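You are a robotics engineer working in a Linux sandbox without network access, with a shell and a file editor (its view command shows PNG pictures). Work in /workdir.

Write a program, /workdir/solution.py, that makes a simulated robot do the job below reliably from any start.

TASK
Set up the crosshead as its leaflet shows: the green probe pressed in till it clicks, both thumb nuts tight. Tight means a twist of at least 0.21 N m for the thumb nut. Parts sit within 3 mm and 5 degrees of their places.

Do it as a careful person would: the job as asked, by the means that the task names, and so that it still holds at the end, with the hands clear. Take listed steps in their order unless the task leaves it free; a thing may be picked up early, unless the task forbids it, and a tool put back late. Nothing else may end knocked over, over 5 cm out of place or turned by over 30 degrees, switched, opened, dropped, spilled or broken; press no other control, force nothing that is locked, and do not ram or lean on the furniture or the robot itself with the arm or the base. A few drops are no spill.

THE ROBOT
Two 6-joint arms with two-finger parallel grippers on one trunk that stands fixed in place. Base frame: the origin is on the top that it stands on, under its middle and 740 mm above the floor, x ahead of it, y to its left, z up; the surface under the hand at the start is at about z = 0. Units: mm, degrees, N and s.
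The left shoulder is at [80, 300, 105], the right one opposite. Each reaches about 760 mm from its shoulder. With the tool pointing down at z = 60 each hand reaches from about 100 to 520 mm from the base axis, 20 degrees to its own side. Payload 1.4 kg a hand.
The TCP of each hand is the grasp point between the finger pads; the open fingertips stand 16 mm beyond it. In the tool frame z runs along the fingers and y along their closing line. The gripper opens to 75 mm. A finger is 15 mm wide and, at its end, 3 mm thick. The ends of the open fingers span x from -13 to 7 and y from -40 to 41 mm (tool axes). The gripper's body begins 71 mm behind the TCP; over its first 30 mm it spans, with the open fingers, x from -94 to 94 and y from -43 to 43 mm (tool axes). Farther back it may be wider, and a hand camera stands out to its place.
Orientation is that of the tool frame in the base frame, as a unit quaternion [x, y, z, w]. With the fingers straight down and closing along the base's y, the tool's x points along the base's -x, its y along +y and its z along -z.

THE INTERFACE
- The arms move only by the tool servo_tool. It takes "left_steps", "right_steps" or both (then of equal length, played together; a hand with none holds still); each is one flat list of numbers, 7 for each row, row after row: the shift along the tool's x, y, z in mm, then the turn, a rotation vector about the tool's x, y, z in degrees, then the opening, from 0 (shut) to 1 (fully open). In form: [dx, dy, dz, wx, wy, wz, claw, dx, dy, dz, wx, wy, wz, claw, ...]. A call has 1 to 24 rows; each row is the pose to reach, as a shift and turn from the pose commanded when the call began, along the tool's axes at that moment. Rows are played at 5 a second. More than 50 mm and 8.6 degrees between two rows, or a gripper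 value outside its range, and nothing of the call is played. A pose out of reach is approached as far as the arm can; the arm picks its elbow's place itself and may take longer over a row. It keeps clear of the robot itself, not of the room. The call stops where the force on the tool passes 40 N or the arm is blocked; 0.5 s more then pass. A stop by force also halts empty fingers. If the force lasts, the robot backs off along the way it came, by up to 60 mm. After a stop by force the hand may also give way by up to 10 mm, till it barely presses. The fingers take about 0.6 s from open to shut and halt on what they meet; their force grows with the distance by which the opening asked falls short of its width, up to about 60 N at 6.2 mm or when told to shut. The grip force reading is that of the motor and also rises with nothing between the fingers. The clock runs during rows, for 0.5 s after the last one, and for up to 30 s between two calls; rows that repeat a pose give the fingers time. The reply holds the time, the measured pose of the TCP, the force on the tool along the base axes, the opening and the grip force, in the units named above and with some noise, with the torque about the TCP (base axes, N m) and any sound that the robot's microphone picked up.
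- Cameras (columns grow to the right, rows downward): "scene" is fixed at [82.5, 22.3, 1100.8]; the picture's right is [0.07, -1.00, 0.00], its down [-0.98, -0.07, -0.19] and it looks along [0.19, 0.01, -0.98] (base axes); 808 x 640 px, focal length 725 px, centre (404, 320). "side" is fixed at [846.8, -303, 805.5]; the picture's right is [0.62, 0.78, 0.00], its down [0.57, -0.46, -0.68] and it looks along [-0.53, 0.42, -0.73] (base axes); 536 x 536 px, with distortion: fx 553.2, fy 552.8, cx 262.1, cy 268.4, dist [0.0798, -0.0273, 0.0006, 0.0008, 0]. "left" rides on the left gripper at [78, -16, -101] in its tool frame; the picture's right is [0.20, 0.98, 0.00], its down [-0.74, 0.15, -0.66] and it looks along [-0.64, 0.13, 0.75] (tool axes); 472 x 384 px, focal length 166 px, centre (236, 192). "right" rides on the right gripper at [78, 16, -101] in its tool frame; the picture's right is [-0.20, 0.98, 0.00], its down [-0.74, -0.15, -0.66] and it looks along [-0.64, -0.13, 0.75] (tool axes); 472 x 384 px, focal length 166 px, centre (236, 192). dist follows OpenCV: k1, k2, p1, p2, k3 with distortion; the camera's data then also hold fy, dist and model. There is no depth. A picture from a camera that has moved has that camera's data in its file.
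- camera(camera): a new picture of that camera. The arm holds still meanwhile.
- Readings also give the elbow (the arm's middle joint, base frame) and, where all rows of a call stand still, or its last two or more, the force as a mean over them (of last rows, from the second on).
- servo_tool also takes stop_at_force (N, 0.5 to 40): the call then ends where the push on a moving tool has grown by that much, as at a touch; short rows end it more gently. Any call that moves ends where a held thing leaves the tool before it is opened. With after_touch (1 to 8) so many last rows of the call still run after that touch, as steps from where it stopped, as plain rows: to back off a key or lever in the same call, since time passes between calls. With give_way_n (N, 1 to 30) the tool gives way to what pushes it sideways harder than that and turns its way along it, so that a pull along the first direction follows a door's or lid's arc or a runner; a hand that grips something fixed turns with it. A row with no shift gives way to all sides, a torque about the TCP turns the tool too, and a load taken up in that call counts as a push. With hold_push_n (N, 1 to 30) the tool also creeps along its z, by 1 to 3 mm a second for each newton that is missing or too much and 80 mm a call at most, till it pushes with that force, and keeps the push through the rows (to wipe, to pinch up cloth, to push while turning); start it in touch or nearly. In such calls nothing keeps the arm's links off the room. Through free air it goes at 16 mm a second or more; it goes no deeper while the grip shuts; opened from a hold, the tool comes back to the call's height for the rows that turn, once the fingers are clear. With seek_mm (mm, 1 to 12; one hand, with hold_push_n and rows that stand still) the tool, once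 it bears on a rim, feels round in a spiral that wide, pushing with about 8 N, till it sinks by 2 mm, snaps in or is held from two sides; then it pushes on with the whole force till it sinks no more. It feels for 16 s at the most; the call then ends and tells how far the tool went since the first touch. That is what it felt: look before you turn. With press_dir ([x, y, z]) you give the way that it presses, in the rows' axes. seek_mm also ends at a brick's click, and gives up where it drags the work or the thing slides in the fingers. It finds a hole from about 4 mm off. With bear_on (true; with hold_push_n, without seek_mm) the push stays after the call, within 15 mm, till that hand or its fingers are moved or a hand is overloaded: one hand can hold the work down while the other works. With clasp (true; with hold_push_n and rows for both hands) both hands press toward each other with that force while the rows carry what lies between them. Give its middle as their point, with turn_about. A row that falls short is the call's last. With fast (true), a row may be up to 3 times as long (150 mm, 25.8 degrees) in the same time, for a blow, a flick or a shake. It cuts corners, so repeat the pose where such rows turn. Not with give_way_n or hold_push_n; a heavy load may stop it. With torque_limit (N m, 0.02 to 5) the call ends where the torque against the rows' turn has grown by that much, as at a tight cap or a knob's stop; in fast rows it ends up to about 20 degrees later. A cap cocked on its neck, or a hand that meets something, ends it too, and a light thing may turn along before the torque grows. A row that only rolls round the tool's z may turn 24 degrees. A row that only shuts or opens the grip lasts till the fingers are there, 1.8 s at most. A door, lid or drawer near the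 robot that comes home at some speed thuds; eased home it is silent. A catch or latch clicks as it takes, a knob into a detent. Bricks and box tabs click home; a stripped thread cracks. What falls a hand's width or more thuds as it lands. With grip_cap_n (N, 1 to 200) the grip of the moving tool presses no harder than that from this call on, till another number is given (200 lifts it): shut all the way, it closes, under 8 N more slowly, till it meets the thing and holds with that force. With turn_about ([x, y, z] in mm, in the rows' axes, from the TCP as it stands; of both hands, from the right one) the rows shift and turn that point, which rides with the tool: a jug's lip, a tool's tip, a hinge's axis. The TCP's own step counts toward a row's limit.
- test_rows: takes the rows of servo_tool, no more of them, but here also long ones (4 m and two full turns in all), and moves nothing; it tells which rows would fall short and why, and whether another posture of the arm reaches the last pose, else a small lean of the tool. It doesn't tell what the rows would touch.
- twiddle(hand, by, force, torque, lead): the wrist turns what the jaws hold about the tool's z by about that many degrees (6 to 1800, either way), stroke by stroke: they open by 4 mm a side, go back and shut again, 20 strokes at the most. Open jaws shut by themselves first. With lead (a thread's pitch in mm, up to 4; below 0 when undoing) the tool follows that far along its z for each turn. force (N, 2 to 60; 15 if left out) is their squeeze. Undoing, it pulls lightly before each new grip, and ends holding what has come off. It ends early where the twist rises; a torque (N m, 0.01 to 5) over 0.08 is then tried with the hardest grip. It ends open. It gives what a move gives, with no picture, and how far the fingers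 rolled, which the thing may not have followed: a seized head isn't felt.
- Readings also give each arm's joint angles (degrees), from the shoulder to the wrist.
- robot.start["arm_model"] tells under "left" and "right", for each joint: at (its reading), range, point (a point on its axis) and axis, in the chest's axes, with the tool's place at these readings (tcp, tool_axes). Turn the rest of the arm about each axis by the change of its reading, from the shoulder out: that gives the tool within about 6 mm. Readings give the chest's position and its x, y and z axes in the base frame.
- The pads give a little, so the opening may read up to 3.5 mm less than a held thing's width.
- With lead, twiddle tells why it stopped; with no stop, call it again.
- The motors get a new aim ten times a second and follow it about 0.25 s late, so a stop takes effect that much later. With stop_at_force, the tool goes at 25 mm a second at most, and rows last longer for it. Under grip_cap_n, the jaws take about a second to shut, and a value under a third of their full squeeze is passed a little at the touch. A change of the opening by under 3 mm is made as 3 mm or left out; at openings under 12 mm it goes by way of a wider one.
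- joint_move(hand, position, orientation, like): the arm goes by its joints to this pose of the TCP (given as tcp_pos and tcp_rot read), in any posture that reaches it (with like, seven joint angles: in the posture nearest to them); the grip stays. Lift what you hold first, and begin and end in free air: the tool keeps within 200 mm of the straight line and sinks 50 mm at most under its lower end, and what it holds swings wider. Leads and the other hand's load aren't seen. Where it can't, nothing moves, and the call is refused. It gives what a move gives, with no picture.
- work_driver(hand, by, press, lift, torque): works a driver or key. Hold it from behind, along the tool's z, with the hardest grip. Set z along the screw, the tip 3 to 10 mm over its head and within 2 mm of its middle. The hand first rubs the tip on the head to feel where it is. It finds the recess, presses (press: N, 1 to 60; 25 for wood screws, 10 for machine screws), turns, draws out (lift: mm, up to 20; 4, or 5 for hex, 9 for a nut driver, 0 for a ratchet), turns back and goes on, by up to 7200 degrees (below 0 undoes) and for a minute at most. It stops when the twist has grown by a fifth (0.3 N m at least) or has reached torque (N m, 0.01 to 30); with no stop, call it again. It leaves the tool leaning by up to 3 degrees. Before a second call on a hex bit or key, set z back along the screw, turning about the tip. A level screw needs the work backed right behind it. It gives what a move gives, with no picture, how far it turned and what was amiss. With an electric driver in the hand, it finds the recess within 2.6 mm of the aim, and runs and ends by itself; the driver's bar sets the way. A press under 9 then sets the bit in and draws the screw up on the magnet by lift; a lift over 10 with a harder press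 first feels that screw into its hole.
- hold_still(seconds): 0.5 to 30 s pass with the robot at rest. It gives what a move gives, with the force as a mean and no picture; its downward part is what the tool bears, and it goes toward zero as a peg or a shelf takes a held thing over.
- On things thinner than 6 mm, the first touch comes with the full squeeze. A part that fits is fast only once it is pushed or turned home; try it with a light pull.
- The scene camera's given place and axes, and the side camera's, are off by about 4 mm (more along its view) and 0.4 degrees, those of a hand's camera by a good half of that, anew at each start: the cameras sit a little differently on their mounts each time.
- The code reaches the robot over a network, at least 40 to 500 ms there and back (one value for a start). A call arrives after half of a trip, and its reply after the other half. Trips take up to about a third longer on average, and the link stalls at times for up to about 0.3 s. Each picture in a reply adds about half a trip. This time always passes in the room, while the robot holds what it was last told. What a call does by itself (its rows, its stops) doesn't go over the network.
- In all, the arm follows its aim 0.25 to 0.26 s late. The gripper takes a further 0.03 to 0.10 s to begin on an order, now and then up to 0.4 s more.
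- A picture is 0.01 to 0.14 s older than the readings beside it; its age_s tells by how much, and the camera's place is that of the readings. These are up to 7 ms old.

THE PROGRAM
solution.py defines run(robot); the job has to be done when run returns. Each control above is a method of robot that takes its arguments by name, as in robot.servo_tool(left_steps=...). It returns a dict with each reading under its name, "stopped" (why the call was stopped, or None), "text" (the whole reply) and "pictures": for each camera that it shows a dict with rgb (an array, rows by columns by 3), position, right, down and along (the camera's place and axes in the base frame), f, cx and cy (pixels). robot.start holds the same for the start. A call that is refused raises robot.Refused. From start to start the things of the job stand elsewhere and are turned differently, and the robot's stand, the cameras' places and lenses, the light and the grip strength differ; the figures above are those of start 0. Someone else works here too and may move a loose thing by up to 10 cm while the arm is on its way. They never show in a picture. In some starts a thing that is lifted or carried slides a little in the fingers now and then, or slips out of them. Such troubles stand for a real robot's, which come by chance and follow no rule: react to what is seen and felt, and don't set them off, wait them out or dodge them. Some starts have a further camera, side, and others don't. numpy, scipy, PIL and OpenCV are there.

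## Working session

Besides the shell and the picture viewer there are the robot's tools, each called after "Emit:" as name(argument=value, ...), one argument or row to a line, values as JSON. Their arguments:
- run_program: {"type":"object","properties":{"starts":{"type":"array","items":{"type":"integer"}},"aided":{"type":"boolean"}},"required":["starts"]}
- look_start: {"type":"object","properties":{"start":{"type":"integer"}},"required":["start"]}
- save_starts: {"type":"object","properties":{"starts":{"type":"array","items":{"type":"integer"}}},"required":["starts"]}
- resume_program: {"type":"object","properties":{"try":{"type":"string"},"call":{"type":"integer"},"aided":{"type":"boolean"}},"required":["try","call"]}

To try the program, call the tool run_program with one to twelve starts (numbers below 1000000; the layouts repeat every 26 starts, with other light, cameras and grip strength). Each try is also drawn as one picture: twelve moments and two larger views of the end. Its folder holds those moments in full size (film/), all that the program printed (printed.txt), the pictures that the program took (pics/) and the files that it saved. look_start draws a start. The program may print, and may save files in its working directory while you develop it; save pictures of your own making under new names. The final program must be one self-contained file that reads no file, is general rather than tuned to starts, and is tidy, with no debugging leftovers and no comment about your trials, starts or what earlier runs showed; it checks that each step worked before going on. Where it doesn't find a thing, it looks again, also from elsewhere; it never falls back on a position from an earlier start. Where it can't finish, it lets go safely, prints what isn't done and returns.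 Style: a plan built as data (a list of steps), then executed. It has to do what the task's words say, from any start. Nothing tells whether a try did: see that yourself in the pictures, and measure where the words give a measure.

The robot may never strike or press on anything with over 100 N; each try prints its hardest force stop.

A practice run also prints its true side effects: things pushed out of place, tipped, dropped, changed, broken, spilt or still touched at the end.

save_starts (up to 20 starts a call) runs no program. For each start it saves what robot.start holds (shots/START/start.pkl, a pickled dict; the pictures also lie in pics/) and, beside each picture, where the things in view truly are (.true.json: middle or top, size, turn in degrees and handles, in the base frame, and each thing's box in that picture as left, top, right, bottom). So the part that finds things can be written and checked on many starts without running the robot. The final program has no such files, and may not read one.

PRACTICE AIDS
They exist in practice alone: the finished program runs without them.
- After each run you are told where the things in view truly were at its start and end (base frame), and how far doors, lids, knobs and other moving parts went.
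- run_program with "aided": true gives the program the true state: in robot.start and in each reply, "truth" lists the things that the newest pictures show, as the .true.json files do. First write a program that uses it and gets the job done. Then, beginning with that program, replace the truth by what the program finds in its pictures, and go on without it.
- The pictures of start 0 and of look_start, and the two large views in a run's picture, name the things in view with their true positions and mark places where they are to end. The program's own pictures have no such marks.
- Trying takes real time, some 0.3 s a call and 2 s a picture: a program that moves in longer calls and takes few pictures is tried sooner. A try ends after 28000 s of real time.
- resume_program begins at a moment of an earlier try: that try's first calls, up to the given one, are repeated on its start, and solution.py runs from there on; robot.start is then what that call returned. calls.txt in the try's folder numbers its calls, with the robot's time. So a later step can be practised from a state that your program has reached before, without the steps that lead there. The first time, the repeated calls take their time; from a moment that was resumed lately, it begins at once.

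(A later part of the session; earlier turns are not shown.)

Emit:
run_program(
  starts=[225,226,227,228,229,230,231,232,233,234,235,236],
)

```text
start 225: the program ran to its end; ended at 2519 s after 1565 calls; force stops 1, the hardest at 40 N; side effects: none; picture: runs/060_start225/film.png
truly, at the start (base frame, mm): flow sleeve middle [562.0, 528.0, 20.0], turned -146.0 degrees; brass guider middle [511.0, 337.0, 22.0], turned -164.0 degrees; melt ring middle [340.0, 371.0, 8.0], turned -178.0 degrees; die carrier middle [294.0, 537.0, 11.0], turned -166.0 degrees; nosed die middle [173.0, 260.0, 13.0], turned 115.0 degrees; clamp plate middle [492.0, 233.0, 5.0], turned -168.0 degrees; thrust collar middle [619.0, -38.0, 5.0], turned -15.0 degrees; thrust collar middle [418.0, 99.0, 5.0], turned -87.0 degrees; cartridge heater middle [519.0, 122.0, 29.0], turned -126.0 degrees; cartridge heater middle [361.0, 75.0, 29.0], turned -29.0 degrees; cartridge heater middle [357.0, 16.0, 29.0], turned -106.0 degrees; cartridge heater middle [305.0, -170.0, 29.0], turned -153.0 degrees; thumb nut middle [204.0, 53.0, 7.0], turned -138.0 degrees; thumb nut middle [304.0, 66.0, 7.0], turned -77.0 degrees; heat probe middle [470.0, 95.0, 45.0], turned -90.0 degrees; crosshead leaflet middle [665.0, 263.0, 133.0], turned -90.0 degrees
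truly, at the end (base frame, mm): flow sleeve middle [211.0, -14.0, 25.0], turned -116.0 degrees; brass guider middle [511.0, 337.0, 22.0], turned -164.0 degrees; melt ring middle [340.0, 371.0, 8.0], turned -178.0 degrees; die carrier middle [294.0, 537.0, 11.0], turned -166.0 degrees; nosed die middle [173.0, 260.0, 13.0], turned 115.0 degrees; clamp plate middle [492.0, 233.0, 5.0], turned -168.0 degrees; thrust collar middle [619.0, -38.0, 5.0], turned -15.0 degrees; thrust collar middle [418.0, 99.0, 5.0], turned -87.0 degrees; cartridge heater middle [519.0, 122.0, 29.0], turned -126.0 degrees; cartridge heater middle [361.0, 75.0, 29.0], turned -29.0 degrees; cartridge heater middle [357.0, 16.0, 29.0], turned -106.0 degrees; cartridge heater middle [305.0, -170.0, 29.0], turned -153.0 degrees; thumb nut middle [204.0, 53.0, 7.0], turned -138.0 degrees; thumb nut middle [304.0, 66.0, 7.0], turned -77.0 degrees; heat probe middle [470.0, 95.0, 45.0], turned -90.0 degrees
Stopped: the sleeve is not where it was seen. Not done: fit the sleeve, fit the guider, fit the ring, fit the carrier, fit the die, fit the heater, fit the heater, fit the heater, fit the heater, fit the probe, press the probe in, fit the plate, fit the collar, fit the collar, check the collar, fit the nut, run the nut down, check the collar, fit the nut, run the nut down, tighten the nut, tighten the nut, tighten the nut, clear the hands.

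start 226: the program ran to its end; ended at 1368 s after 1025 calls; force stops 0; side effects: none; picture: runs/060_start226/film.png
truly, at the start (base frame, mm): flow sleeve middle [152.0, 72.0, 20.0], turned 133.0 degrees; brass guider middle [482.0, -45.0, 22.0], turned 157.0 degrees; melt ring middle [176.0, -43.0, 8.0], turned 8.0 degrees; die carrier middle [431.0, 38.0, 11.0], turned -169.0 degrees; nosed die middle [583.0, 110.0, 13.0], turned 9.0 degrees; clamp plate middle [160.0, -194.0, 5.0], turned 68.0 degrees; thrust collar middle [243.0, -340.0, 5.0], turned 119.0 degrees; thrust collar middle [529.0, -199.0, 5.0], turned 89.0 degrees; cartridge heater middle [290.0, -495.0, 29.0], turned 15.0 degrees; cartridge heater middle [392.0, -338.0, 29.0], turned 173.0 degrees; cartridge heater middle [114.0, -136.0, 7.0], turned -178.0 degrees; cartridge heater middle [611.0, -468.0, 29.0], turned 24.0 degrees; thumb nut middle [437.0, -200.0, 7.0], turned 87.0 degrees; thumb nut middle [519.0, -296.0, 7.0], turned 8.0 degrees; heat probe middle [470.0, -305.0, 45.0], turned -90.0 degrees; tooling clipboard middle [650.0, 305.0, 6.0], turned -83.0 degrees
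truly, at the end (base frame, mm): flow sleeve middle [325.0, -175.0, 60.0], turned 143.0 degrees; melt ring middle [326.0, -175.0, 88.0], turned 19.0 degrees; die carrier middle [326.0, -175.0, 101.0], turned -128.0 degrees; nosed die middle [326.0, -175.0, 117.0], turned -61.0 degrees; clamp plate middle [326.0, -175.0, 126.0], turned -91.0 degrees; thrust collar middle [326.0, -133.0, 136.0], turned -173.0 degrees; thrust collar middle [325.0, -217.0, 135.0], turned 87.0 degrees; cartridge heater middle [365.0, -135.0, 61.0], turned 71.0 degrees; cartridge heater middle [365.0, -215.0, 61.0], turned 163.0 degrees; cartridge heater middle [285.0, -215.0, 61.0], turned -35.0 degrees; cartridge heater middle [285.0, -135.0, 61.0], turned 44.0 degrees; thumb nut middle [325.0, -217.0, 146.0], turned 77.0 degrees; thumb nut middle [325.0, -133.0, 147.0], turned 149.0 degrees; heat probe middle [283.0, -175.0, 69.0], turned -91.0 degrees
The crosshead is set up.

start 227: the program ran to its end; ended at 1497 s after 990 calls; force stops 0; side effects: none; picture: runs/060_start227/film.png
truly, at the start (base frame, mm): flow sleeve middle [277.0, 608.0, 20.0], turned 95.0 degrees; brass guider middle [441.0, 282.0, 22.0], turned -78.0 degrees; melt ring middle [414.0, 410.0, 8.0], turned 46.0 degrees; die carrier middle [184.0, 351.0, 11.0], turned -156.0 degrees; nosed die middle [431.0, 495.0, 13.0], turned -80.0 degrees; clamp plate middle [318.0, 23.0, 5.0], turned 21.0 degrees; thrust collar middle [327.0, -120.0, 5.0], turned 97.0 degrees; thrust collar middle [480.0, 209.0, 5.0], turned 140.0 degrees; cartridge heater middle [499.0, -130.0, 29.0], turned -94.0 degrees; cartridge heater middle [408.0, 67.0, 29.0], turned -56.0 degrees; cartridge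 heater middle [226.0, 19.0, 29.0], turned 116.0 degrees; cartridge heater middle [439.0, 194.0, 29.0], turned 98.0 degrees; thumb nut middle [682.0, 22.0, 7.0], turned -31.0 degrees; thumb nut middle [565.0, -14.0, 7.0], turned -114.0 degrees; heat probe middle [470.0, 95.0, 45.0], turned -90.0 degrees; crosshead leaflet middle [653.0, 283.0, 133.0], turned -93.0 degrees
truly, at the end (base frame, mm): flow sleeve middle [325.0, 225.0, 60.0], turned -55.0 degrees; brass guider middle [325.0, 225.0, 90.0], turned 171.0 degrees; melt ring middle [324.0, 225.0, 88.0], turned -54.0 degrees; die carrier middle [324.0, 226.0, 101.0], turned -117.0 degrees; nosed die middle [325.0, 225.0, 117.0], turned -168.0 degrees; clamp plate middle [326.0, 226.0, 126.0], turned -90.0 degrees; thrust collar middle [325.0, 267.0, 136.0], turned 149.0 degrees; thrust collar middle [325.0, 183.0, 135.0], turned 82.0 degrees; cartridge heater middle [285.0, 185.0, 61.0], turned -74.0 degrees; cartridge heater middle [285.0, 265.0, 61.0], turned -16.0 degrees; cartridge heater middle [365.0, 265.0, 61.0], turned -165.0 degrees; cartridge heater middle [365.0, 185.0, 61.0], turned 118.0 degrees; thumb nut middle [325.0, 183.0, 146.0], turned -170.0 degrees; thumb nut middle [325.0, 267.0, 147.0], turned 123.0 degrees; heat probe middle [283.0, 225.0, 69.0], turned -60.0 degrees
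The crosshead is set up.

start 228: the program ran to its end; ended at 1273 s after 813 calls; force stops 0; side effects: none; picture: runs/060_start228/film.png
truly, at the start (base frame, mm): flow sleeve middle [202.0, -166.0, 20.0], turned -40.0 degrees; brass guider middle [171.0, 46.0, 22.0], turned -72.0 degrees; melt ring middle [278.0, -287.0, 8.0], turned 7.0 degrees; die carrier middle [268.0, 1.0, 11.0], turned -117.0 degrees; nosed die middle [84.0, -122.0, 13.0], turned -53.0 degrees; clamp plate middle [577.0, -333.0, 5.0], turned 138.0 degrees; thrust collar middle [474.0, -116.0, 5.0], turned 70.0 degrees; thrust collar middle [266.0, -378.0, 5.0], turned 50.0 degrees; cartridge heater middle [585.0, -477.0, 29.0], turned 64.0 degrees; cartridge heater middle [440.0, -223.0, 29.0], turned -176.0 degrees; cartridge heater middle [411.0, -40.0, 29.0], turned -121.0 degrees; cartridge heater middle [482.0, -373.0, 29.0], turned -99.0 degrees; thumb nut middle [476.0, -268.0, 7.0], turned -50.0 degrees; thumb nut middle [501.0, -463.0, 7.0], turned -84.0 degrees; heat probe middle [548.0, -166.0, 45.0], turned -45.0 degrees; tooling clipboard middle [244.0, 392.0, 6.0], turned -38.0 degrees
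truly, at the end (base frame, mm): flow sleeve middle [353.0, -177.0, 60.0], turned -115.0 degrees; brass guider middle [353.0, -177.0, 90.0], turned 172.0 degrees; melt ring middle [353.0, -177.0, 88.0], turned 61.0 degrees; die carrier middle [352.0, -177.0, 101.0], turned 158.0 degrees; nosed die middle [353.0, -177.0, 117.0], turned -141.0 degrees; clamp plate middle [353.0, -176.0, 126.0], turned 134.0 degrees; thrust collar middle [383.0, -206.0, 135.0], turned 93.0 degrees; thrust collar middle [325.0, -147.0, 136.0], turned 113.0 degrees; cartridge heater middle [354.0, -233.0, 61.0], turned 136.0 degrees; cartridge heater middle [410.0, -177.0, 61.0], turned -102.0 degrees; cartridge heater middle [297.0, -177.0, 61.0], turned -116.0 degrees; cartridge heater middle [354.0, -120.0, 61.0], turned -25.0 degrees; thumb nut middle [324.0, -147.0, 147.0], turned 97.0 degrees; thumb nut middle [383.0, -207.0, 146.0], turned 151.0 degrees; heat probe middle [324.0, -207.0, 69.0], turned -21.0 degrees
The crosshead is set up.

start 229: the program ran to its end; ended at 2316 s after 1158 calls; force stops 0; side effects: none; picture: runs/060_start229/film.png
truly, at the start (base frame, mm): flow sleeve middle [283.0, -317.0, 20.0], turned -16.0 degrees; brass guider middle [439.0, -9.0, 22.0], turned 90.0 degrees; melt ring middle [532.0, -332.0, 8.0], turned -85.0 degrees; die carrier middle [324.0, 197.0, 11.0], turned 62.0 degrees; nosed die middle [145.0, 21.0, 13.0], turned -38.0 degrees; clamp plate middle [471.0, -169.0, 5.0], turned -53.0 degrees; thrust collar middle [181.0, -191.0, 5.0], turned -180.0 degrees; thrust collar middle [258.0, -55.0, 5.0], turned -167.0 degrees; cartridge heater middle [375.0, -583.0, 29.0], turned 22.0 degrees; cartridge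 heater middle [528.0, -270.0, 29.0], turned 152.0 degrees; cartridge heater middle [368.0, -298.0, 29.0], turned -26.0 degrees; cartridge heater middle [519.0, -414.0, 29.0], turned -113.0 degrees; thumb nut middle [319.0, -388.0, 7.0], turned 99.0 degrees; thumb nut middle [320.0, -481.0, 7.0], turned -29.0 degrees; heat probe middle [470.0, -305.0, 45.0], turned -90.0 degrees; tooling clipboard middle [650.0, 305.0, 6.0], turned -83.0 degrees
truly, at the end (base frame, mm): flow sleeve middle [325.0, -175.0, 60.0], turned 73.0 degrees; brass guider middle [324.0, -175.0, 90.0], turned 140.0 degrees; melt ring middle [324.0, -175.0, 88.0], turned -28.0 degrees; die carrier middle [324.0, -176.0, 101.0], turned 71.0 degrees; nosed die middle [325.0, -175.0, 117.0], turned -49.0 degrees; clamp plate middle [325.0, -175.0, 126.0], turned -91.0 degrees; thrust collar middle [325.0, -217.0, 135.0], turned 109.0 degrees; thrust collar middle [326.0, -133.0, 136.0], turned 151.0 degrees; cartridge heater middle [365.0, -215.0, 61.0], turned 42.0 degrees; cartridge heater middle [285.0, -215.0, 61.0], turned 151.0 degrees; cartridge heater middle [365.0, -135.0, 61.0], turned -6.0 degrees; cartridge heater middle [285.0, -135.0, 61.0], turned -114.0 degrees; thumb nut middle [325.0, -133.0, 147.0], turned -82.0 degrees; thumb nut middle [325.0, -217.0, 146.0], turned -153.0 degrees; heat probe middle [283.0, -175.0, 69.0], turned -89.0 degrees
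The crosshead is set up.

start 230: the program ran to its end; ended at 1213 s after 863 calls; force stops 0; side effects: none; picture: runs/060_start230/film.png
truly, at the start (base frame, mm): flow sleeve middle [400.0, 460.0, 20.0], turned -129.0 degrees; brass guider middle [377.0, 232.0, 22.0], turned 81.0 degrees; melt ring middle [506.0, 251.0, 8.0], turned -1.0 degrees; die carrier middle [431.0, 335.0, 11.0], turned -99.0 degrees; nosed die middle [475.0, 136.0, 13.0], turned -43.0 degrees; clamp plate middle [300.0, -104.0, 5.0], turned -96.0 degrees; thrust collar middle [400.0, -249.0, 5.0], turned 97.0 degrees; thrust collar middle [184.0, 188.0, 5.0], turned -47.0 degrees; cartridge heater middle [445.0, 221.0, 29.0], turned -89.0 degrees; cartridge heater middle [424.0, 35.0, 29.0], turned -171.0 degrees; cartridge heater middle [546.0, 38.0, 29.0], turned -173.0 degrees; cartridge heater middle [524.0, 130.0, 29.0], turned -151.0 degrees; thumb nut middle [261.0, -300.0, 7.0], turned 74.0 degrees; thumb nut middle [369.0, -58.0, 7.0], turned 153.0 degrees; heat probe middle [470.0, -5.0, 45.0], turned -90.0 degrees; die polish tin middle [680.0, -405.0, 18.0], turned -42.0 degrees
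truly, at the end (base frame, mm): flow sleeve middle [325.0, 125.0, 60.0], turned 125.0 degrees; brass guider middle [324.0, 125.0, 90.0], turned -79.0 degrees; melt ring middle [324.0, 125.0, 88.0], turned -72.0 degrees; die carrier middle [324.0, 125.0, 101.0], turned -174.0 degrees; nosed die middle [325.0, 125.0, 117.0], turned -104.0 degrees; clamp plate middle [326.0, 125.0, 126.0], turned -90.0 degrees; thrust collar middle [325.0, 82.0, 135.0], turned 139.0 degrees; thrust collar middle [326.0, 167.0, 136.0], turned -68.0 degrees; cartridge heater middle [365.0, 165.0, 61.0], turned -59.0 degrees; cartridge heater middle [365.0, 85.0, 61.0], turned -93.0 degrees; cartridge heater middle [285.0, 85.0, 61.0], turned -143.0 degrees; cartridge heater middle [285.0, 165.0, 61.0], turned -122.0 degrees; thumb nut middle [325.0, 83.0, 146.0], turned 11.0 degrees; thumb nut middle [325.0, 167.0, 147.0], turned -68.0 degrees; heat probe middle [283.0, 125.0, 69.0], turned -49.0 degrees
The crosshead is set up.

start 231: the program ran to its end; ended at 1315 s after 862 calls; force stops 0; side effects: none; picture: runs/060_start231/film.png
truly, at the start (base frame, mm): flow sleeve middle [425.0, 484.0, 20.0], turned -93.0 degrees; brass guider middle [229.0, 472.0, 22.0], turned 106.0 degrees; melt ring middle [300.0, 386.0, 8.0], turned -94.0 degrees; die carrier middle [401.0, 394.0, 11.0], turned 53.0 degrees; nosed die middle [288.0, 452.0, 13.0], turned 127.0 degrees; clamp plate middle [196.0, 99.0, 5.0], turned 74.0 degrees; thrust collar middle [444.0, 168.0, 5.0], turned 8.0 degrees; thrust collar middle [442.0, 233.0, 5.0], turned -138.0 degrees; cartridge heater middle [407.0, 63.0, 29.0], turned 62.0 degrees; cartridge heater middle [511.0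, -160.0, 29.0], turned -64.0 degrees; cartridge heater middle [303.0, 9.0, 29.0], turned -99.0 degrees; cartridge heater middle [342.0, -123.0, 29.0], turned -92.0 degrees; thumb nut middle [348.0, -57.0, 7.0], turned 159.0 degrees; thumb nut middle [562.0, -29.0, 7.0], turned -138.0 degrees; heat probe middle [470.0, 95.0, 45.0], turned -90.0 degrees; crosshead leaflet middle [651.0, 275.0, 133.0], turned -82.0 degrees
truly, at the end (base frame, mm): flow sleeve middle [325.0, 225.0, 60.0], turned 147.0 degrees; brass guider middle [325.0, 225.0, 90.0], turned -33.0 degrees; melt ring middle [325.0, 225.0, 88.0], turned 167.0 degrees; die carrier middle [325.0, 226.0, 101.0], turned -37.0 degrees; nosed die middle [326.0, 226.0, 117.0], turned 37.0 degrees; clamp plate middle [325.0, 225.0, 126.0], turned 89.0 degrees; thrust collar middle [325.0, 267.0, 136.0], turned 84.0 degrees; thrust collar middle [325.0, 182.0, 135.0], turned -59.0 degrees; cartridge heater middle [365.0, 185.0, 61.0], turned 73.0 degrees; cartridge heater middle [285.0, 185.0, 61.0], turned -41.0 degrees; cartridge heater middle [365.0, 265.0, 61.0], turned -29.0 degrees; cartridge heater middle [285.0, 265.0, 61.0], turned -12.0 degrees; thumb nut middle [325.0, 267.0, 147.0], turned -43.0 degrees; thumb nut middle [325.0, 183.0, 146.0], turned 55.0 degrees; heat probe middle [283.0, 225.0, 69.0], turned -60.0 degrees
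The crosshead is set up.

start 232: the program ran to its end; ended at 1520 s after 860 calls; force stops 0; side effects: none; picture: runs/060_start232/film.png
truly, at the start (base frame, mm): flow sleeve middle [361.0, 624.0, 20.0], turned -17.0 degrees; brass guider middle [367.0, 379.0, 22.0], turned 111.0 degrees; melt ring middle [165.0, 200.0, 8.0], turned -33.0 degrees; die carrier middle [186.0, 390.0, 11.0], turned -140.0 degrees; nosed die middle [314.0, 445.0, 13.0], turned 78.0 degrees; clamp plate middle [334.0, -38.0, 5.0], turned -163.0 degrees; thrust collar middle [405.0, 78.0, 5.0], turned -27.0 degrees; thrust collar middle [251.0, 74.0, 5.0], turned -37.0 degrees; cartridge heater middle [204.0, 105.0, 29.0], turned 178.0 degrees; cartridge heater middle [511.0, -53.0, 29.0], turned -52.0 degrees; cartridge heater middle [470.0, 240.0, 29.0], turned -171.0 degrees; cartridge heater middle [376.0, -143.0, 29.0], turned 161.0 degrees; thumb nut middle [156.0, 56.0, 7.0], turned 95.0 degrees; thumb nut middle [547.0, 56.0, 7.0], turned -141.0 degrees; heat probe middle [470.0, 95.0, 45.0], turned -90.0 degrees; crosshead leaflet middle [657.0, 338.0, 133.0], turned -95.0 degrees
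truly, at the end (base frame, mm): flow sleeve middle [325.0, 225.0, 60.0], turned -157.0 degrees; brass guider middle [325.0, 225.0, 90.0], turned 12.0 degrees; melt ring middle [324.0, 226.0, 88.0], turned -112.0 degrees; die carrier middle [324.0, 226.0, 101.0], turned 68.0 degrees; nosed die middle [324.0, 226.0, 117.0], turned -14.0 degrees; clamp plate middle [325.0, 226.0, 126.0], turned 90.0 degrees; thrust collar middle [325.0, 182.0, 135.0], turned -17.0 degrees; thrust collar middle [326.0, 266.0, 136.0], turned 2.0 degrees; cartridge heater middle [365.0, 265.0, 61.0], turned -112.0 degrees; cartridge heater middle [285.0, 185.0, 61.0], turned -13.0 degrees; cartridge heater middle [365.0, 185.0, 61.0], turned 176.0 degrees; cartridge heater middle [285.0, 265.0, 61.0], turned -140.0 degrees; thumb nut middle [325.0, 267.0, 148.0], turned -42.0 degrees; thumb nut middle [325.0, 183.0, 146.0], turned 41.0 degrees; heat probe middle [283.0, 225.0, 69.0], turned -61.0 degrees
The crosshead is set up.

start 233: the program ran to its end; ended at 1407 s after 914 calls; force stops 0; side effects: none; picture: runs/060_start233/film.png
truly, at the start (base frame, mm): flow sleeve middle [306.0, 429.0, 20.0], turned 124.0 degrees; brass guider middle [333.0, 512.0, 22.0], turned 33.0 degrees; melt ring middle [502.0, 347.0, 8.0], turned 17.0 degrees; die carrier middle [204.0, 359.0, 11.0], turned 3.0 degrees; nosed die middle [481.0, 209.0, 13.0], turned -165.0 degrees; clamp plate middle [268.0, -41.0, 5.0], turned 152.0 degrees; thrust collar middle [230.0, 93.0, 5.0], turned -164.0 degrees; thrust collar middle [532.0, 208.0, 5.0], turned 162.0 degrees; cartridge heater middle [549.0, 128.0, 29.0], turned 44.0 degrees; cartridge heater middle [274.0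, 65.0, 29.0], turned 142.0 degrees; cartridge heater middle [333.0, 10.0, 29.0], turned 53.0 degrees; cartridge heater middle [212.0, -138.0, 29.0], turned -148.0 degrees; thumb nut middle [505.0, 144.0, 7.0], turned 167.0 degrees; thumb nut middle [323.0, 65.0, 7.0], turned 163.0 degrees; heat probe middle [470.0, 95.0, 45.0], turned -90.0 degrees; crosshead leaflet middle [687.0, 302.0, 133.0], turned -90.0 degrees
truly, at the end (base frame, mm): flow sleeve middle [325.0, 225.0, 60.0], turned 4.0 degrees; brass guider middle [325.0, 225.0, 90.0], turned -97.0 degrees; melt ring middle [324.0, 225.0, 88.0], turned -69.0 degrees; die carrier middle [325.0, 225.0, 101.0], turned -123.0 degrees; nosed die middle [325.0, 225.0, 117.0], turned 125.0 degrees; clamp plate middle [325.0, 224.0, 126.0], turned 90.0 degrees; thrust collar middle [326.0, 267.0, 136.0], turned -124.0 degrees; thrust collar middle [325.0, 183.0, 135.0], turned 136.0 degrees; cartridge heater middle [285.0, 185.0, 61.0], turned 76.0 degrees; cartridge heater middle [365.0, 265.0, 61.0], turned -148.0 degrees; cartridge heater middle [365.0, 185.0, 61.0], turned 73.0 degrees; cartridge heater middle [285.0, 265.0, 61.0], turned -65.0 degrees; thumb nut middle [325.0, 267.0, 147.0], turned -118.0 degrees; thumb nut middle [325.0, 183.0, 146.0], turned -72.0 degrees; heat probe middle [283.0, 225.0, 69.0], turned -60.0 degrees
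The crosshead is set up.

start 234: the program ran to its end; ended at 1485 s after 920 calls; force stops 0; side effects: none; picture: runs/060_start234/film.png
truly, at the start (base frame, mm): flow sleeve middle [339.0, 306.0, 20.0], turned -126.0 degrees; brass guider middle [468.0, 252.0, 22.0], turned -176.0 degrees; melt ring middle [242.0, 438.0, 8.0], turned 2.0 degrees; die carrier middle [524.0, 328.0, 11.0], turned 9.0 degrees; nosed die middle [230.0, 236.0, 13.0], turned -85.0 degrees; clamp plate middle [245.0, -90.0, 5.0], turned -106.0 degrees; thrust collar middle [448.0, 147.0, 5.0], turned 154.0 degrees; thrust collar middle [282.0, -207.0, 5.0], turned 37.0 degrees; cartridge heater middle [552.0, 87.0, 29.0], turned -161.0 degrees; cartridge heater middle [210.0, 9.0, 29.0], turned -168.0 degrees; cartridge heater middle [421.0, 26.0, 29.0], turned 98.0 degrees; cartridge heater middle [430.0, -316.0, 29.0], turned 170.0 degrees; thumb nut middle [325.0, -144.0, 7.0], turned 171.0 degrees; thumb nut middle [146.0, 137.0, 7.0], turned -137.0 degrees; heat probe middle [470.0, -5.0, 45.0], turned -90.0 degrees; die polish tin middle [680.0, -405.0, 18.0], turned -42.0 degrees
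truly, at the end (base frame, mm): flow sleeve middle [325.0, 125.0, 60.0], turned 144.0 degrees; brass guider middle [325.0, 125.0, 90.0], turned 104.0 degrees; melt ring middle [325.0, 126.0, 88.0], turned -119.0 degrees; die carrier middle [325.0, 126.0, 101.0], turned -61.0 degrees; nosed die middle [325.0, 126.0, 117.0], turned -165.0 degrees; clamp plate middle [325.0, 125.0, 126.0], turned -91.0 degrees; thrust collar middle [325.0, 82.0, 135.0], turned 172.0 degrees; thrust collar middle [326.0, 167.0, 136.0], turned 40.0 degrees; cartridge heater middle [285.0, 165.0, 61.0], turned -132.0 degrees; cartridge heater middle [365.0, 165.0, 61.0], turned -88.0 degrees; cartridge heater middle [365.0, 85.0, 61.0], turned 38.0 degrees; cartridge heater middle [285.0, 85.0, 61.0], turned 179.0 degrees; thumb nut middle [325.0, 83.0, 146.0], turned -64.0 degrees; thumb nut middle [325.0, 167.0, 147.0], turned -108.0 degrees; heat probe middle [283.0, 125.0, 69.0], turned -48.0 degrees
The crosshead is set up.

start 235: the program ran to its end; ended at 1409 s after 1022 calls; force stops 0; side effects: none; picture: runs/060_start235/film.png
truly, at the start (base frame, mm): flow sleeve middle [488.0, 87.0, 20.0], turned 98.0 degrees; brass guider middle [169.0, 221.0, 22.0], turned 98.0 degrees; melt ring middle [482.0, 192.0, 8.0], turned 86.0 degrees; die carrier middle [404.0, 273.0, 11.0], turned -112.0 degrees; nosed die middle [452.0, 419.0, 13.0], turned 93.0 degrees; clamp plate middle [370.0, -29.0, 5.0], turned 26.0 degrees; thrust collar middle [209.0, -64.0, 5.0], turned 8.0 degrees; thrust collar middle [329.0, -263.0, 5.0], turned -31.0 degrees; cartridge heater middle [318.0, -167.0, 29.0], turned 149.0 degrees; cartridge heater middle [501.0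, -10.0, 29.0], turned 106.0 degrees; cartridge heater middle [540.0, -47.0, 29.0], turned -94.0 degrees; cartridge heater middle [372.0, -157.0, 29.0], turned -88.0 degrees; thumb nut middle [151.0, 105.0, 7.0], turned -90.0 degrees; thumb nut middle [210.0, -119.0, 7.0], turned -153.0 degrees; heat probe middle [470.0, -5.0, 45.0], turned -90.0 degrees; crosshead leaflet middle [675.0, 164.0, 133.0], turned -91.0 degrees
truly, at the end (base frame, mm): flow sleeve middle [325.0, 125.0, 60.0], turned 38.0 degrees; brass guider middle [325.0, 125.0, 90.0], turned 11.0 degrees; melt ring middle [325.0, 126.0, 88.0], turned 19.0 degrees; die carrier middle [325.0, 125.0, 101.0], turned -152.0 degrees; nosed die middle [325.0, 125.0, 117.0], turned 46.0 degrees; clamp plate middle [326.0, 125.0, 126.0], turned 90.0 degrees; thrust collar middle [325.0, 166.0, 136.0], turned 48.0 degrees; thrust collar middle [325.0, 82.0, 135.0], turned 19.0 degrees; cartridge heater middle [365.0, 165.0, 61.0], turned 164.0 degrees; cartridge heater middle [285.0, 85.0, 61.0], turned 96.0 degrees; cartridge heater middle [285.0, 165.0, 61.0], turned -73.0 degrees; cartridge heater middle [365.0, 85.0, 61.0], turned -74.0 degrees; thumb nut middle [325.0, 83.0, 146.0], turned 95.0 degrees; thumb nut middle [325.0, 167.0, 148.0], turned 79.0 degrees; heat probe middle [283.0, 125.0, 69.0], turned -49.0 degrees
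The crosshead is set up.

start 236: the program ran to its end; ended at 1212 s after 881 calls; force stops 0; side effects: none; picture: runs/060_start236/film.png
truly, at the start (base frame, mm): flow sleeve middle [362.0, 373.0, 20.0], turned 159.0 degrees; brass guider middle [363.0, 286.0, 22.0], turned -138.0 degrees; melt ring middle [194.0, 58.0, 8.0], turned 44.0 degrees; die carrier middle [205.0, 326.0, 11.0], turned 148.0 degrees; nosed die middle [535.0, 462.0, 13.0], turned 108.0 degrees; clamp plate middle [289.0, -123.0, 5.0], turned -60.0 degrees; thrust collar middle [184.0, 239.0, 5.0], turned -128.0 degrees; thrust collar middle [354.0, -240.0, 5.0], turned -92.0 degrees; cartridge heater middle [478.0, 157.0, 29.0], turned 68.0 degrees; cartridge heater middle [88.0, -59.0, 29.0], turned -16.0 degrees; cartridge heater middle [509.0, 102.0, 29.0], turned 97.0 degrees; cartridge heater middle [521.0, 52.0, 29.0], turned 78.0 degrees; thumb nut middle [387.0, -94.0, 7.0], turned 106.0 degrees; thumb nut middle [400.0, 14.0, 7.0], turned -133.0 degrees; heat probe middle [470.0, -5.0, 45.0], turned -90.0 degrees; die polish tin middle [680.0, -405.0, 18.0], turned -42.0 degrees
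truly, at the end (base frame, mm): flow sleeve middle [325.0, 125.0, 60.0], turned 61.0 degrees; brass guider middle [325.0, 125.0, 90.0], turned 132.0 degrees; melt ring middle [325.0, 125.0, 88.0], turned 74.0 degrees; die carrier middle [325.0, 125.0, 101.0], turned 178.0 degrees; nosed die middle [325.0, 125.0, 117.0], turned 11.0 degrees; clamp plate middle [325.0, 125.0, 126.0], turned -90.0 degrees; thrust collar middle [324.0, 83.0, 135.0], turned -59.0 degrees; thrust collar middle [326.0, 167.0, 136.0], turned -54.0 degrees; cartridge heater middle [365.0, 85.0, 61.0], turned 69.0 degrees; cartridge heater middle [365.0, 165.0, 61.0], turned 3.0 degrees; cartridge heater middle [285.0, 165.0, 61.0], turned 139.0 degrees; cartridge heater middle [285.0, 85.0, 61.0], turned 80.0 degrees; thumb nut middle [325.0, 167.0, 148.0], turned -62.0 degrees; thumb nut middle [325.0, 83.0, 146.0], turned 64.0 degrees; heat probe middle [283.0, 125.0, 69.0], turned -49.0 degrees
The crosshead is set up.
```

```bash
cd /workdir; grep -vE "swept|option|STATE" runs/060_start225/log.txt | cut -c1-190 | sed -n 1,150p
```

```text
0 t0 unfold [40.00 40.00 40.00]
1 t6 unfold [40.00 40.00 40.00]
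3 t11 block [0.87 0.63 0.82 0.66] [1.00 1.00 0.00 1.00]
3 t11 rack 1.02 [475.44   3.96] 0.00
3 t11 leaflet 1.12 [568.74 267.74] 0.00
4 t11 found 15 of 15 ('heater', 1.15, [308.0, -171.0]) ('heater', 1.15, [521.0, 120.0]) ('heater', 1.15, [363.0, 74.0]) ('heater', 1.15, [359.0, 15.0]) ('carrier', 1.12, [297.0, 535.0]) ('gu
8 t28 unsteady [-0.96  2.27  1.08]
10 t29 #1 locate block agree 0.93 n 195
10 t29 calibrated right True [-1.12  0.39  0.48  2.66  0.11  1.14] [-0.02  1.51  0.78 -0.18 -1.2  -0.  ] [ 3.07  2.04  2.54  0.04  0.11 -0.28] [ 77.99  14.28 -95.38]
12 t32 #2 locate block agree 0.98 n 183
12 t32 calibrated right True [-0.53  0.21  0.69  2.58  0.59  1.75] [-0.12  1.5   0.88 -0.43 -0.58 -0.02] [ 7.6  -0.48  1.2   0.02 -0.06 -0.13] [ 78.08  14.14 -95.33]
14 t36 unsteady [-1.68  1.71  1.1 ]
16 t38 unsteady [-1.78  1.71  1.1 ]
18 t39 unsteady [-1.78  1.71  1.2 ]
19 t40 #3 locate block agree 0.93 n 204
19 t40 calibrated right True [-0.24 -0.09  0.97  2.56  0.75  2.21] [-0.16  0.58  0.6   0.49 -0.63  0.08] [ 9.86 -2.74 -0.19 -0.49 -0.18 -0.06] [ 78.    14.02 -95.41]
21 t43 #4 locate block agree 0.97 n 239
21 t43 calibrated right True [-0.17 -0.25  1.3   2.5   0.88  2.  ] [-0.44  0.74  1.09  0.75 -1.15 -0.14] [ 8.35 -2.18  1.67 -0.41  0.1  -0.04] [ 78.14  14.1  -95.29]
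23 t46 #5 locate block agree 0.94 n 256
23 t46 calibrated right True [-0.09 -0.28  0.98  2.77  0.84  2.09] [-0.37  0.79  1.52  1.02 -1.06 -0.16] [ 9.23 -3.58  0.1  -0.61  0.19 -0.02] [ 78.14  14.22 -95.27]
25 t49 #6 locate block agree 0.95 n 245
25 t49 calibrated right True [-0.19 -0.12  0.43  2.93  0.73  2.05] [-0.32  1.11  1.29  0.46 -0.77 -0.05] [ 8.59 -3.81 -0.41 -0.68  0.13 -0.05] [ 78.11  14.12 -95.31]
29 t61 #7 locate block agree 0.96 n 263
29 t61 calibrated left True [ 1.05  1.4  -0.55  1.19  1.3  -2.89] [-0.    1.36  0.77  0.   -1.19 -0.01] [ 2.41  2.91  1.05  0.22  0.05 -0.26] [ 79.41 -13.87 -97.96]
31 t64 #8 locate block agree 0.93 n 245
31 t64 calibrated left True [ 0.43  0.43 -0.14  1.47  0.91 -3.68] [-0.22  1.44  0.83 -0.08 -0.84  0.24] [ 5.22 -0.87  0.99  0.18  0.12 -0.11] [ 79.37 -13.91 -97.99]
33 t69 #9 locate block agree 0.98 n 263
33 t69 calibrated left True [ 1.03  0.76 -0.19  1.58  1.31 -3.24] [ 0.41  1.28  0.   -0.57 -0.41  0.39] [ 5.01 -0.13 -0.2   0.19 -0.14 -0.26] [ 79.22 -14.03 -98.09]
35 t73 #10 locate block agree 0.94 n 165
35 t73 calibrated left True [ 0.82  1.1  -1.16  2.1   1.32 -3.56] [ 0.43  0.98  1.1  -0.54 -0.53  0.71] [ 5.95 -2.43 -1.47 -0.08 -0.35 -0.2 ] [ 79.03 -13.97 -98.26]
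37 t77 #11 locate block agree 0.95 n 252
37 t77 calibrated left True [ 0.65  0.76 -0.88  1.98  1.31 -3.75] [ 0.5   0.75  0.98 -0.44 -0.44  0.69] [ 5.87 -3.38  0.11 -0.15 -0.17 -0.16] [ 79.05 -13.8  -98.26]
39 t81 #12 locate block agree 0.96 n 173
39 t81 calibrated left True [ 0.69  0.72 -0.97  2.08  1.31 -3.71] [ 0.51  0.77  0.92 -0.17 -0.47  0.69] [ 6.17 -3.26 -0.83 -0.12 -0.21 -0.17] [ 79.05 -13.8  -98.26]
39 t81 hold sleeve left 3.75 tilt 30 [ 1.51  0.   34.75] 20 bank -0.00
41 t86 #13 locate sleeve agree 0.90 n 89
41 t86 sighted sleeve [568.27 529.82  -1.27] [566.69 529.67  -0.01] 0.83
43 t88 #14 locate sleeve agree 0.81 n 89
43 t88 sighted sleeve [567.32 527.22   0.85] [567.89 527.53   0.08] 0.84
47 t92 at grasp [-0.63  0.24 -1.03  0.08 -0.08  0.03] [-2.2 -0.7  0.5]
48 t94 shut 51.80 60.30 [-0.1  -0.19 -0.64 -0.02 -0.09 -0.02] [1.48 1.   1.  ]
50 t95 #15 grip sleeve agree 0.94 n 86
52 t95 set down [160. 150.   0.] 0.00 [5.39]
56 t104 #16 grip sleeve agree 0.30 n 89
56 t104 #17 slid sleeve agree 0.89 n 89
64 t112 hold sleeve left 5.27 tilt 10 [-0.69  0.   32.96] -40 -90 bank 0.00
66 t115 #18 locate sleeve agree 0.83 n 89
66 t115 sighted sleeve [159.69 145.86  -3.3 ] [158.95 146.78  -0.02] 0.74
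68 t117 #19 locate sleeve agree 0.81 n 89
68 t117 sighted sleeve [158.73 148.19   0.57] [159.14 147.88   0.02] 0.78
71 t120 at grasp [ 0.14 -0.11  0.25 -0.04  0.3  -0.12] [-0.1 -0.5  0.5]
72 t122 shut 53.20 59.90 [ 0.18  0.57  0.69  0.02  0.07 -0.24] [-0.34 -0.37  1.18]
74 t123 #20 grip sleeve agree 0.81 n 86
75 t126 STOPPED stopped in row 6 (left hand): the held thing left the tool; the commanded pose is now the measured one
75 t126 TROUBLE the sleeve slipped out of the fingers
78 t129 anchored False [ 33.95 -27.07  99.42  76.37  90.39 -29.  ] [ 33.84 -27.3   99.3   76.19  90.31 -29.04]
80 t135 anchored False [  0.56 -15.87  57.94 -30.97  90.37  -0.58] [  0.33 -15.71  57.49 -30.51  90.06  -0.26]
82 t140 found 15 of 15 ('heater', 1.15, [308.0, -171.0]) ('heater', 1.15, [364.0, 74.0]) ('heater', 1.15, [521.0, 120.0]) ('heater', 1.15, [359.0, 15.0]) ('carrier', 1.11, [297.0, 535.0]) ('
85 t154 examined sleeve (0.35, [126.0, 196.0, 0.0], 0) (0.41, [122.0, 181.0, 21.0], 57) (0.73, [134.0, 193.0, 40.0], 0)
87 t158 examined sleeve (0.3, [135.0, 200.0, 0.0], 0) (0.42, [121.0, 205.0, 21.0], -35) (0.68, [134.0, 193.0, 40.0], 0)
88 t158 hold sleeve left 5.81 tilt 155 [ 2.62  0.   34.83] -40 bank 0.00
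90 t164 #21 locate sleeve agree 0.58 n 77
90 t164 #22 locate sleeve agree 0.62 n 75
90 t164 sighted sleeve [132.99 193.73  43.02] [133.49 194.81  40.02] 0.54
92 t166 #23 locate sleeve agree 0.84 n 69
92 t166 sighted sleeve [132.81 195.03  44.13] [133.05 194.69  40.  ] 0.60
95 t170 at grasp [-0.24  0.35 -0.92 -0.09 -0.    0.09] [1.4 0.2 4.4]
96 t171 shut 52.60 60.20 [ 0.39  0.2  -0.77 -0.04  0.37 -0.02] [0.39 0.17 1.23]
98 t173 #24 grip sleeve agree 0.51 n 68
98 t173 #25 slid sleeve agree 0.80 n 72
105 t173 set down [190. 390.  40.] 180.00 [99 99 99 99 99 99 99 99 99 99 99 99 99 99 99 99 99 99 99 99 99 99 99 99 99 99 99 99 99]
108 t191 #26 grip sleeve agree 0.84 n 71
116 t200 hold sleeve left 3.49 tilt 152 [ 2.92  0.   34.54] -240 bank -0.00
118 t206 #27 locate sleeve agree 0.70 n 81
118 t206 sighted sleeve [193.37 389.61  41.92] [193.25 389.08  40.02] 0.69
120 t208 #28 locate sleeve agree 0.82 n 62
120 t208 sighted sleeve [193.58 388.69  44.12] [193.39 389.54  40.01] 0.65
123 t212 at grasp [ 0.69  0.64 -0.54 -0.05  0.17 -0.12] [0.2 1.1 3.8]
124 t213 shut 52.60 59.50 [ 0.78  1.24 -0.21 -0.37  0.18 -0.21] [-0.75 -0.64  1.33]
126 t215 #29 grip sleeve agree 0.78 n 61
135 t215 set down [190. 390.  40.] 180.00 [99 99 99 99 99 99 99 99 99 99 99 99 99 99 99 99 99 99 99 99 99 99 99 99 99 99]
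137 t232 #30 grip sleeve agree 0.70 n 65
146 t242 hold sleeve left 3.50 tilt 152 [ 2.92  0.   34.54] -240 bank -0.00
148 t248 #31 locate sleeve agree 0.72 n 81
148 t248 sighted sleeve [192.69 390.73  41.82] [192.57 390.18  40.02] 0.69
150 t250 #32 locate sleeve agree 0.79 n 65
150 t250 sighted sleeve [192.82 390.13  41.6 ] [192.98 390.14  40.02] 0.78
153 t254 at grasp [ 0.64  0.19 -0.25  0.04 -0.02  0.01] [-0.9  2.   3.2]
154 t255 shut 52.60 59.90 [ 1.37  0.35  0.08 -0.14  0.02  0.02] [-2.26  0.54  1.83]
156 t257 #33 grip sleeve agree 0.77 n 66
165 t257 set down [190. 390.  40.] 180.00 [99 99 99 99 99 99 99 99 99 99 99 99 99 99 99 99 99 99 99 99 99 99 99 99 99 99]
167 t274 #34 grip sleeve agree 0.78 n 66
176 t285 hold sleeve left 3.50 tilt 152 [ 2.92  0.   34.54] -240 bank -0.00
178 t290 #35 locate sleeve agree 0.70 n 80
178 t290 sighted sleeve [192.64 390.2   41.56] [192.53 389.78  40.02] 0.64
180 t292 #36 locate sleeve agree 0.75 n 65
180 t292 sighted sleeve [192.95 389.73  41.15] [193.   389.76  40.02] 0.71
184 t297 at grasp [-0.16 -0.41 -0.54  0.06  0.13 -0.08] [-0.7  1.7  2.9]
185 t299 shut 52.60 60.50 [ 0.86  1.16  0.25 -0.24  0.34 -0.22] [0.53 1.27 1.1 ]
187 t301 #37 grip sleeve agree 0.75 n 65
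195 t301 set down [190. 390.  40.] 180.00 [99 99 99 99 99 99 99 99 99 99 99 99 99 99 99 99 99 99 99 99 99 99 99 99 99 99]
197 t318 #38 grip sleeve agree 0.73 n 65
206 t328 hold sleeve left 3.51 tilt 152 [ 2.92  0.   34.54] -240 bank -0.00
208 t334 #39 locate sleeve agree 0.69 n 81
208 t334 sighted sleeve [192.18 389.89  42.18] [192.07 389.32  40.02] 0.67
210 t336 #40 locate sleeve agree 0.81 n 65
210 t336 sighted sleeve [192.38 388.66  42.99] [192.2  389.31  40.02] 0.70
213 t340 at grasp [-0.12  0.4  -0.43 -0.05  0.09  0.05] [-0.3  0.8  1.9]
214 t342 shut 52.60 60.10 [ 0.63  0.93  0.47 -0.12  0.37 -0.06] [-0.37 -0.42  1.25]
216 t343 #41 grip sleeve agree 0.72 n 65
224 t343 set down [190. 390.  40.] 180.00 [99 99 99 99 99 99 99 99 99 99 99 99 99 99 99 99 99 99 99 99 99 99 99 99 99 99]
226 t361 #42 grip sleeve agree 0.67 n 66
236 t372 hold sleeve left 3.51 tilt 152 [ 2.92  0.   34.54] -240 bank -0.00
238 t377 #43 locate sleeve agree 0.68 n 80
238 t377 sighted sleeve [193.2  389.65  41.74] [193.14 389.13  40.02] 0.65
240 t379 #44 locate sleeve agree 0.78 n 65
240 t379 sighted sleeve [193.63 388.63  41.59] [193.65 388.92  40.02] 0.75
243 t383 at grasp [ 0.2   0.83 -0.12  0.02  0.04  0.05] [-0.4  0.2  1.8]
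244 t385 shut 52.60 60.30 [ 0.98  0.56  0.18 -0.13  0.08  0.03] [-1.51  0.1   1.36]
246 t387 #45 grip sleeve agree 0.74 n 62
255 t387 set down [190. 390.  40.] 180.00 [99 99 99 99 99 99 99 99 99 99 99 99 99 99 99 99 99 99 99 99 99 99 99 99 99 99]
257 t404 #46 grip sleeve agree 0.75 n 64
266 t414 hold sleeve left 3.51 tilt 152 [ 2.92  0.   34.54] -240 bank -0.00
268 t420 #47 locate sleeve agree 0.69 n 80
268 t420 sighted sleeve [193.74 390.43  41.65] [193.69 389.9   40.01] 0.69
270 t422 #48 locate sleeve agree 0.82 n 62
270 t422 sighted sleeve [193.93 388.88  42.95] [193.91 389.77  40.02] 0.72
273 t426 at grasp [-0.08 -0.53  0.12  0.33  0.15  0.01] [-0.8  0.5  4.1]
274 t427 shut 52.60 60.40 [ 0.25 -0.04  0.34 -0.09  0.02 -0.19] [-0.48  0.49  2.17]
276 t429 #49 grip sleeve agree 0.71 n 65
284 t429 set down [190. 390.  40.] 180.00 [99 99 99 99 99 99 99 99 99 99 99 99 99 99 99 99 99 99 99 99 99 99 99 99 99 99]
286 t446 #50 grip sleeve agree 0.74 n 63
295 t457 hold sleeve left 3.51 tilt 152 [ 2.92  0.   34.54] -240 bank -0.00
297 t462 #51 locate sleeve agree 0.65 n 81
297 t462 sighted sleeve [192.64 390.14  41.85] [192.5  389.61  40.01] 0.63
299 t464 #52 locate sleeve agree 0.85 n 61
299 t464 sighted sleeve [193.35 389.15  42.71] [193.24 389.84  40.02] 0.70
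303 t469 at grasp [ 0.37  0.06  0.41 -0.1   0.2   0.05] [-0.3 -0.7  0.3]
304 t471 shut 52.60 59.80 [ 0.38  0.06  0.43 -0.03 -0.   -0.17] [-0.25  0.15  0.23]
306 t472 #53 grip sleeve agree 0.69 n 65
314 t472 set down [190. 390.  40.] 180.00 [99 99 99 99 99 99 99 99 99 99 99 99 99 99 99 99 99 99 99 99 99 99 99 99 99 99]
316 t489 #54 grip sleeve agree 0.69 n 66
324 t499 hold sleeve left 3.52 tilt 152 [ 2.92  0.   34.54] -240 bank -0.00
326 t504 #55 locate sleeve agree 0.68 n 80
326 t504 sighted sleeve [193.42 389.43  41.51] [193.31 388.95  40.02] 0.67
328 t506 #56 locate sleeve agree 0.80 n 64
328 t506 sighted sleeve [193.79 388.49  42.55] [193.62 388.85  40.01] 0.69
331 t510 at grasp [ 0.66  0.29 -0.05  0.16  0.07  0.13] [-0.5  0.2  0.3]
332 t512 shut 52.50 60.40 [ 0.81  0.23  0.7  -0.04  0.21  0.14] [-1.6   0.09  0.38]
334 t514 #57 grip sleeve agree 0.76 n 62
```

```bash
cd /workdir; for s in 226 227 228 229 230 231 232 233 234 235 236; do echo == $s; grep -E "TROUBLE|STOPPED|KEY|rake" runs/060_start$s/log.txt | grep -v "KEY servo_tool heard" | cut -c1-150; done
```

```text
== 226
395 t556 STOPPED stopped in row 3 (left hand): the held thing left the tool; the commanded pose is now the measured one
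395 t556 TROUBLE the plate slipped out of the fingers
421 t606 STOPPED stopped in row 3 (left hand): the held thing left the tool; the commanded pose is now the measured one
421 t606 TROUBLE the plate slipped out of the fingers
== 227
511 t719 rake right 36.94 -150.00 -176.51 [ 0.42  0.64 -0.64] [-0.49 -0.43 -0.75]
523 t754 TROUBLE the right arm does not reach there
535 t789 rake right 38.98 -150.00 -179.38 [ 0.66  0.48 -0.57] [0.46 0.34 0.82]
558 t860 rake right 35.70 -150.00 -151.93 [ 0.64  0.47 -0.61] [0.49 0.36 0.79]
571 t892 TROUBLE the right hand was held back
584 t926 rake right 37.74 -150.00 -148.39 [ 0.72  0.44 -0.54] [-0.11  0.83  0.54]
== 228
== 229
89 t163 TROUBLE the ring is out of reach
95 t209 TROUBLE the ring is out of reach
139 t363 TROUBLE the ring is not where it was seen
183 t490 TROUBLE the ring is out of reach
233 t655 TROUBLE the ring is not where it was seen
285 t799 TROUBLE the ring is not where it was seen
333 t935 TROUBLE the ring is not where it was seen
375 t1056 TROUBLE no ring is in sight
380 t1068 rake right 29.97 -60.00 -85.00 [ 0.55  0.15 -0.82] [-0.13  0.99  0.1 ]
624 t1488 TROUBLE the plate is not where it was seen
== 230
389 t528 TROUBLE the collar is not where it was seen
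== 231
== 232
126 t250 STOPPED stopped in row 6 (left hand): the held thing left the tool; the commanded pose is now the measured one
126 t250 TROUBLE the carrier slipped out of the fingers
== 233
411 t612 STOPPED stopped in row 5 (left hand): the held thing left the tool; the commanded pose is now the measured one
411 t612 TROUBLE the nut slipped out of the fingers
526 t821 rake left 18.31 -120.00 -145.00 [ 0.57  0.01 -0.82] [0.62 0.65 0.44]
== 234
== 235
118 t169 STOPPED stopped in row 4 (left hand): the held thing left the tool; the commanded pose is now the measured one
118 t169 TROUBLE the carrier slipped out of the fingers
165 t241 STOPPED stopped in row 13 (left hand): the held thing left the tool; the commanded pose is now the measured one
165 t241 TROUBLE the die slipped out of the fingers
352 t488 TROUBLE the left hand was held back
402 t565 TROUBLE the right hand was held back
413 t593 TROUBLE the heater does not show as it should
423 t620 TROUBLE the heater is not where it was seen
== 236
154 t232 STOPPED stopped in row 7 (left hand): the held thing left the tool; the commanded pose is now the measured one
154 t232 TROUBLE the die slipped out of the fingers
```

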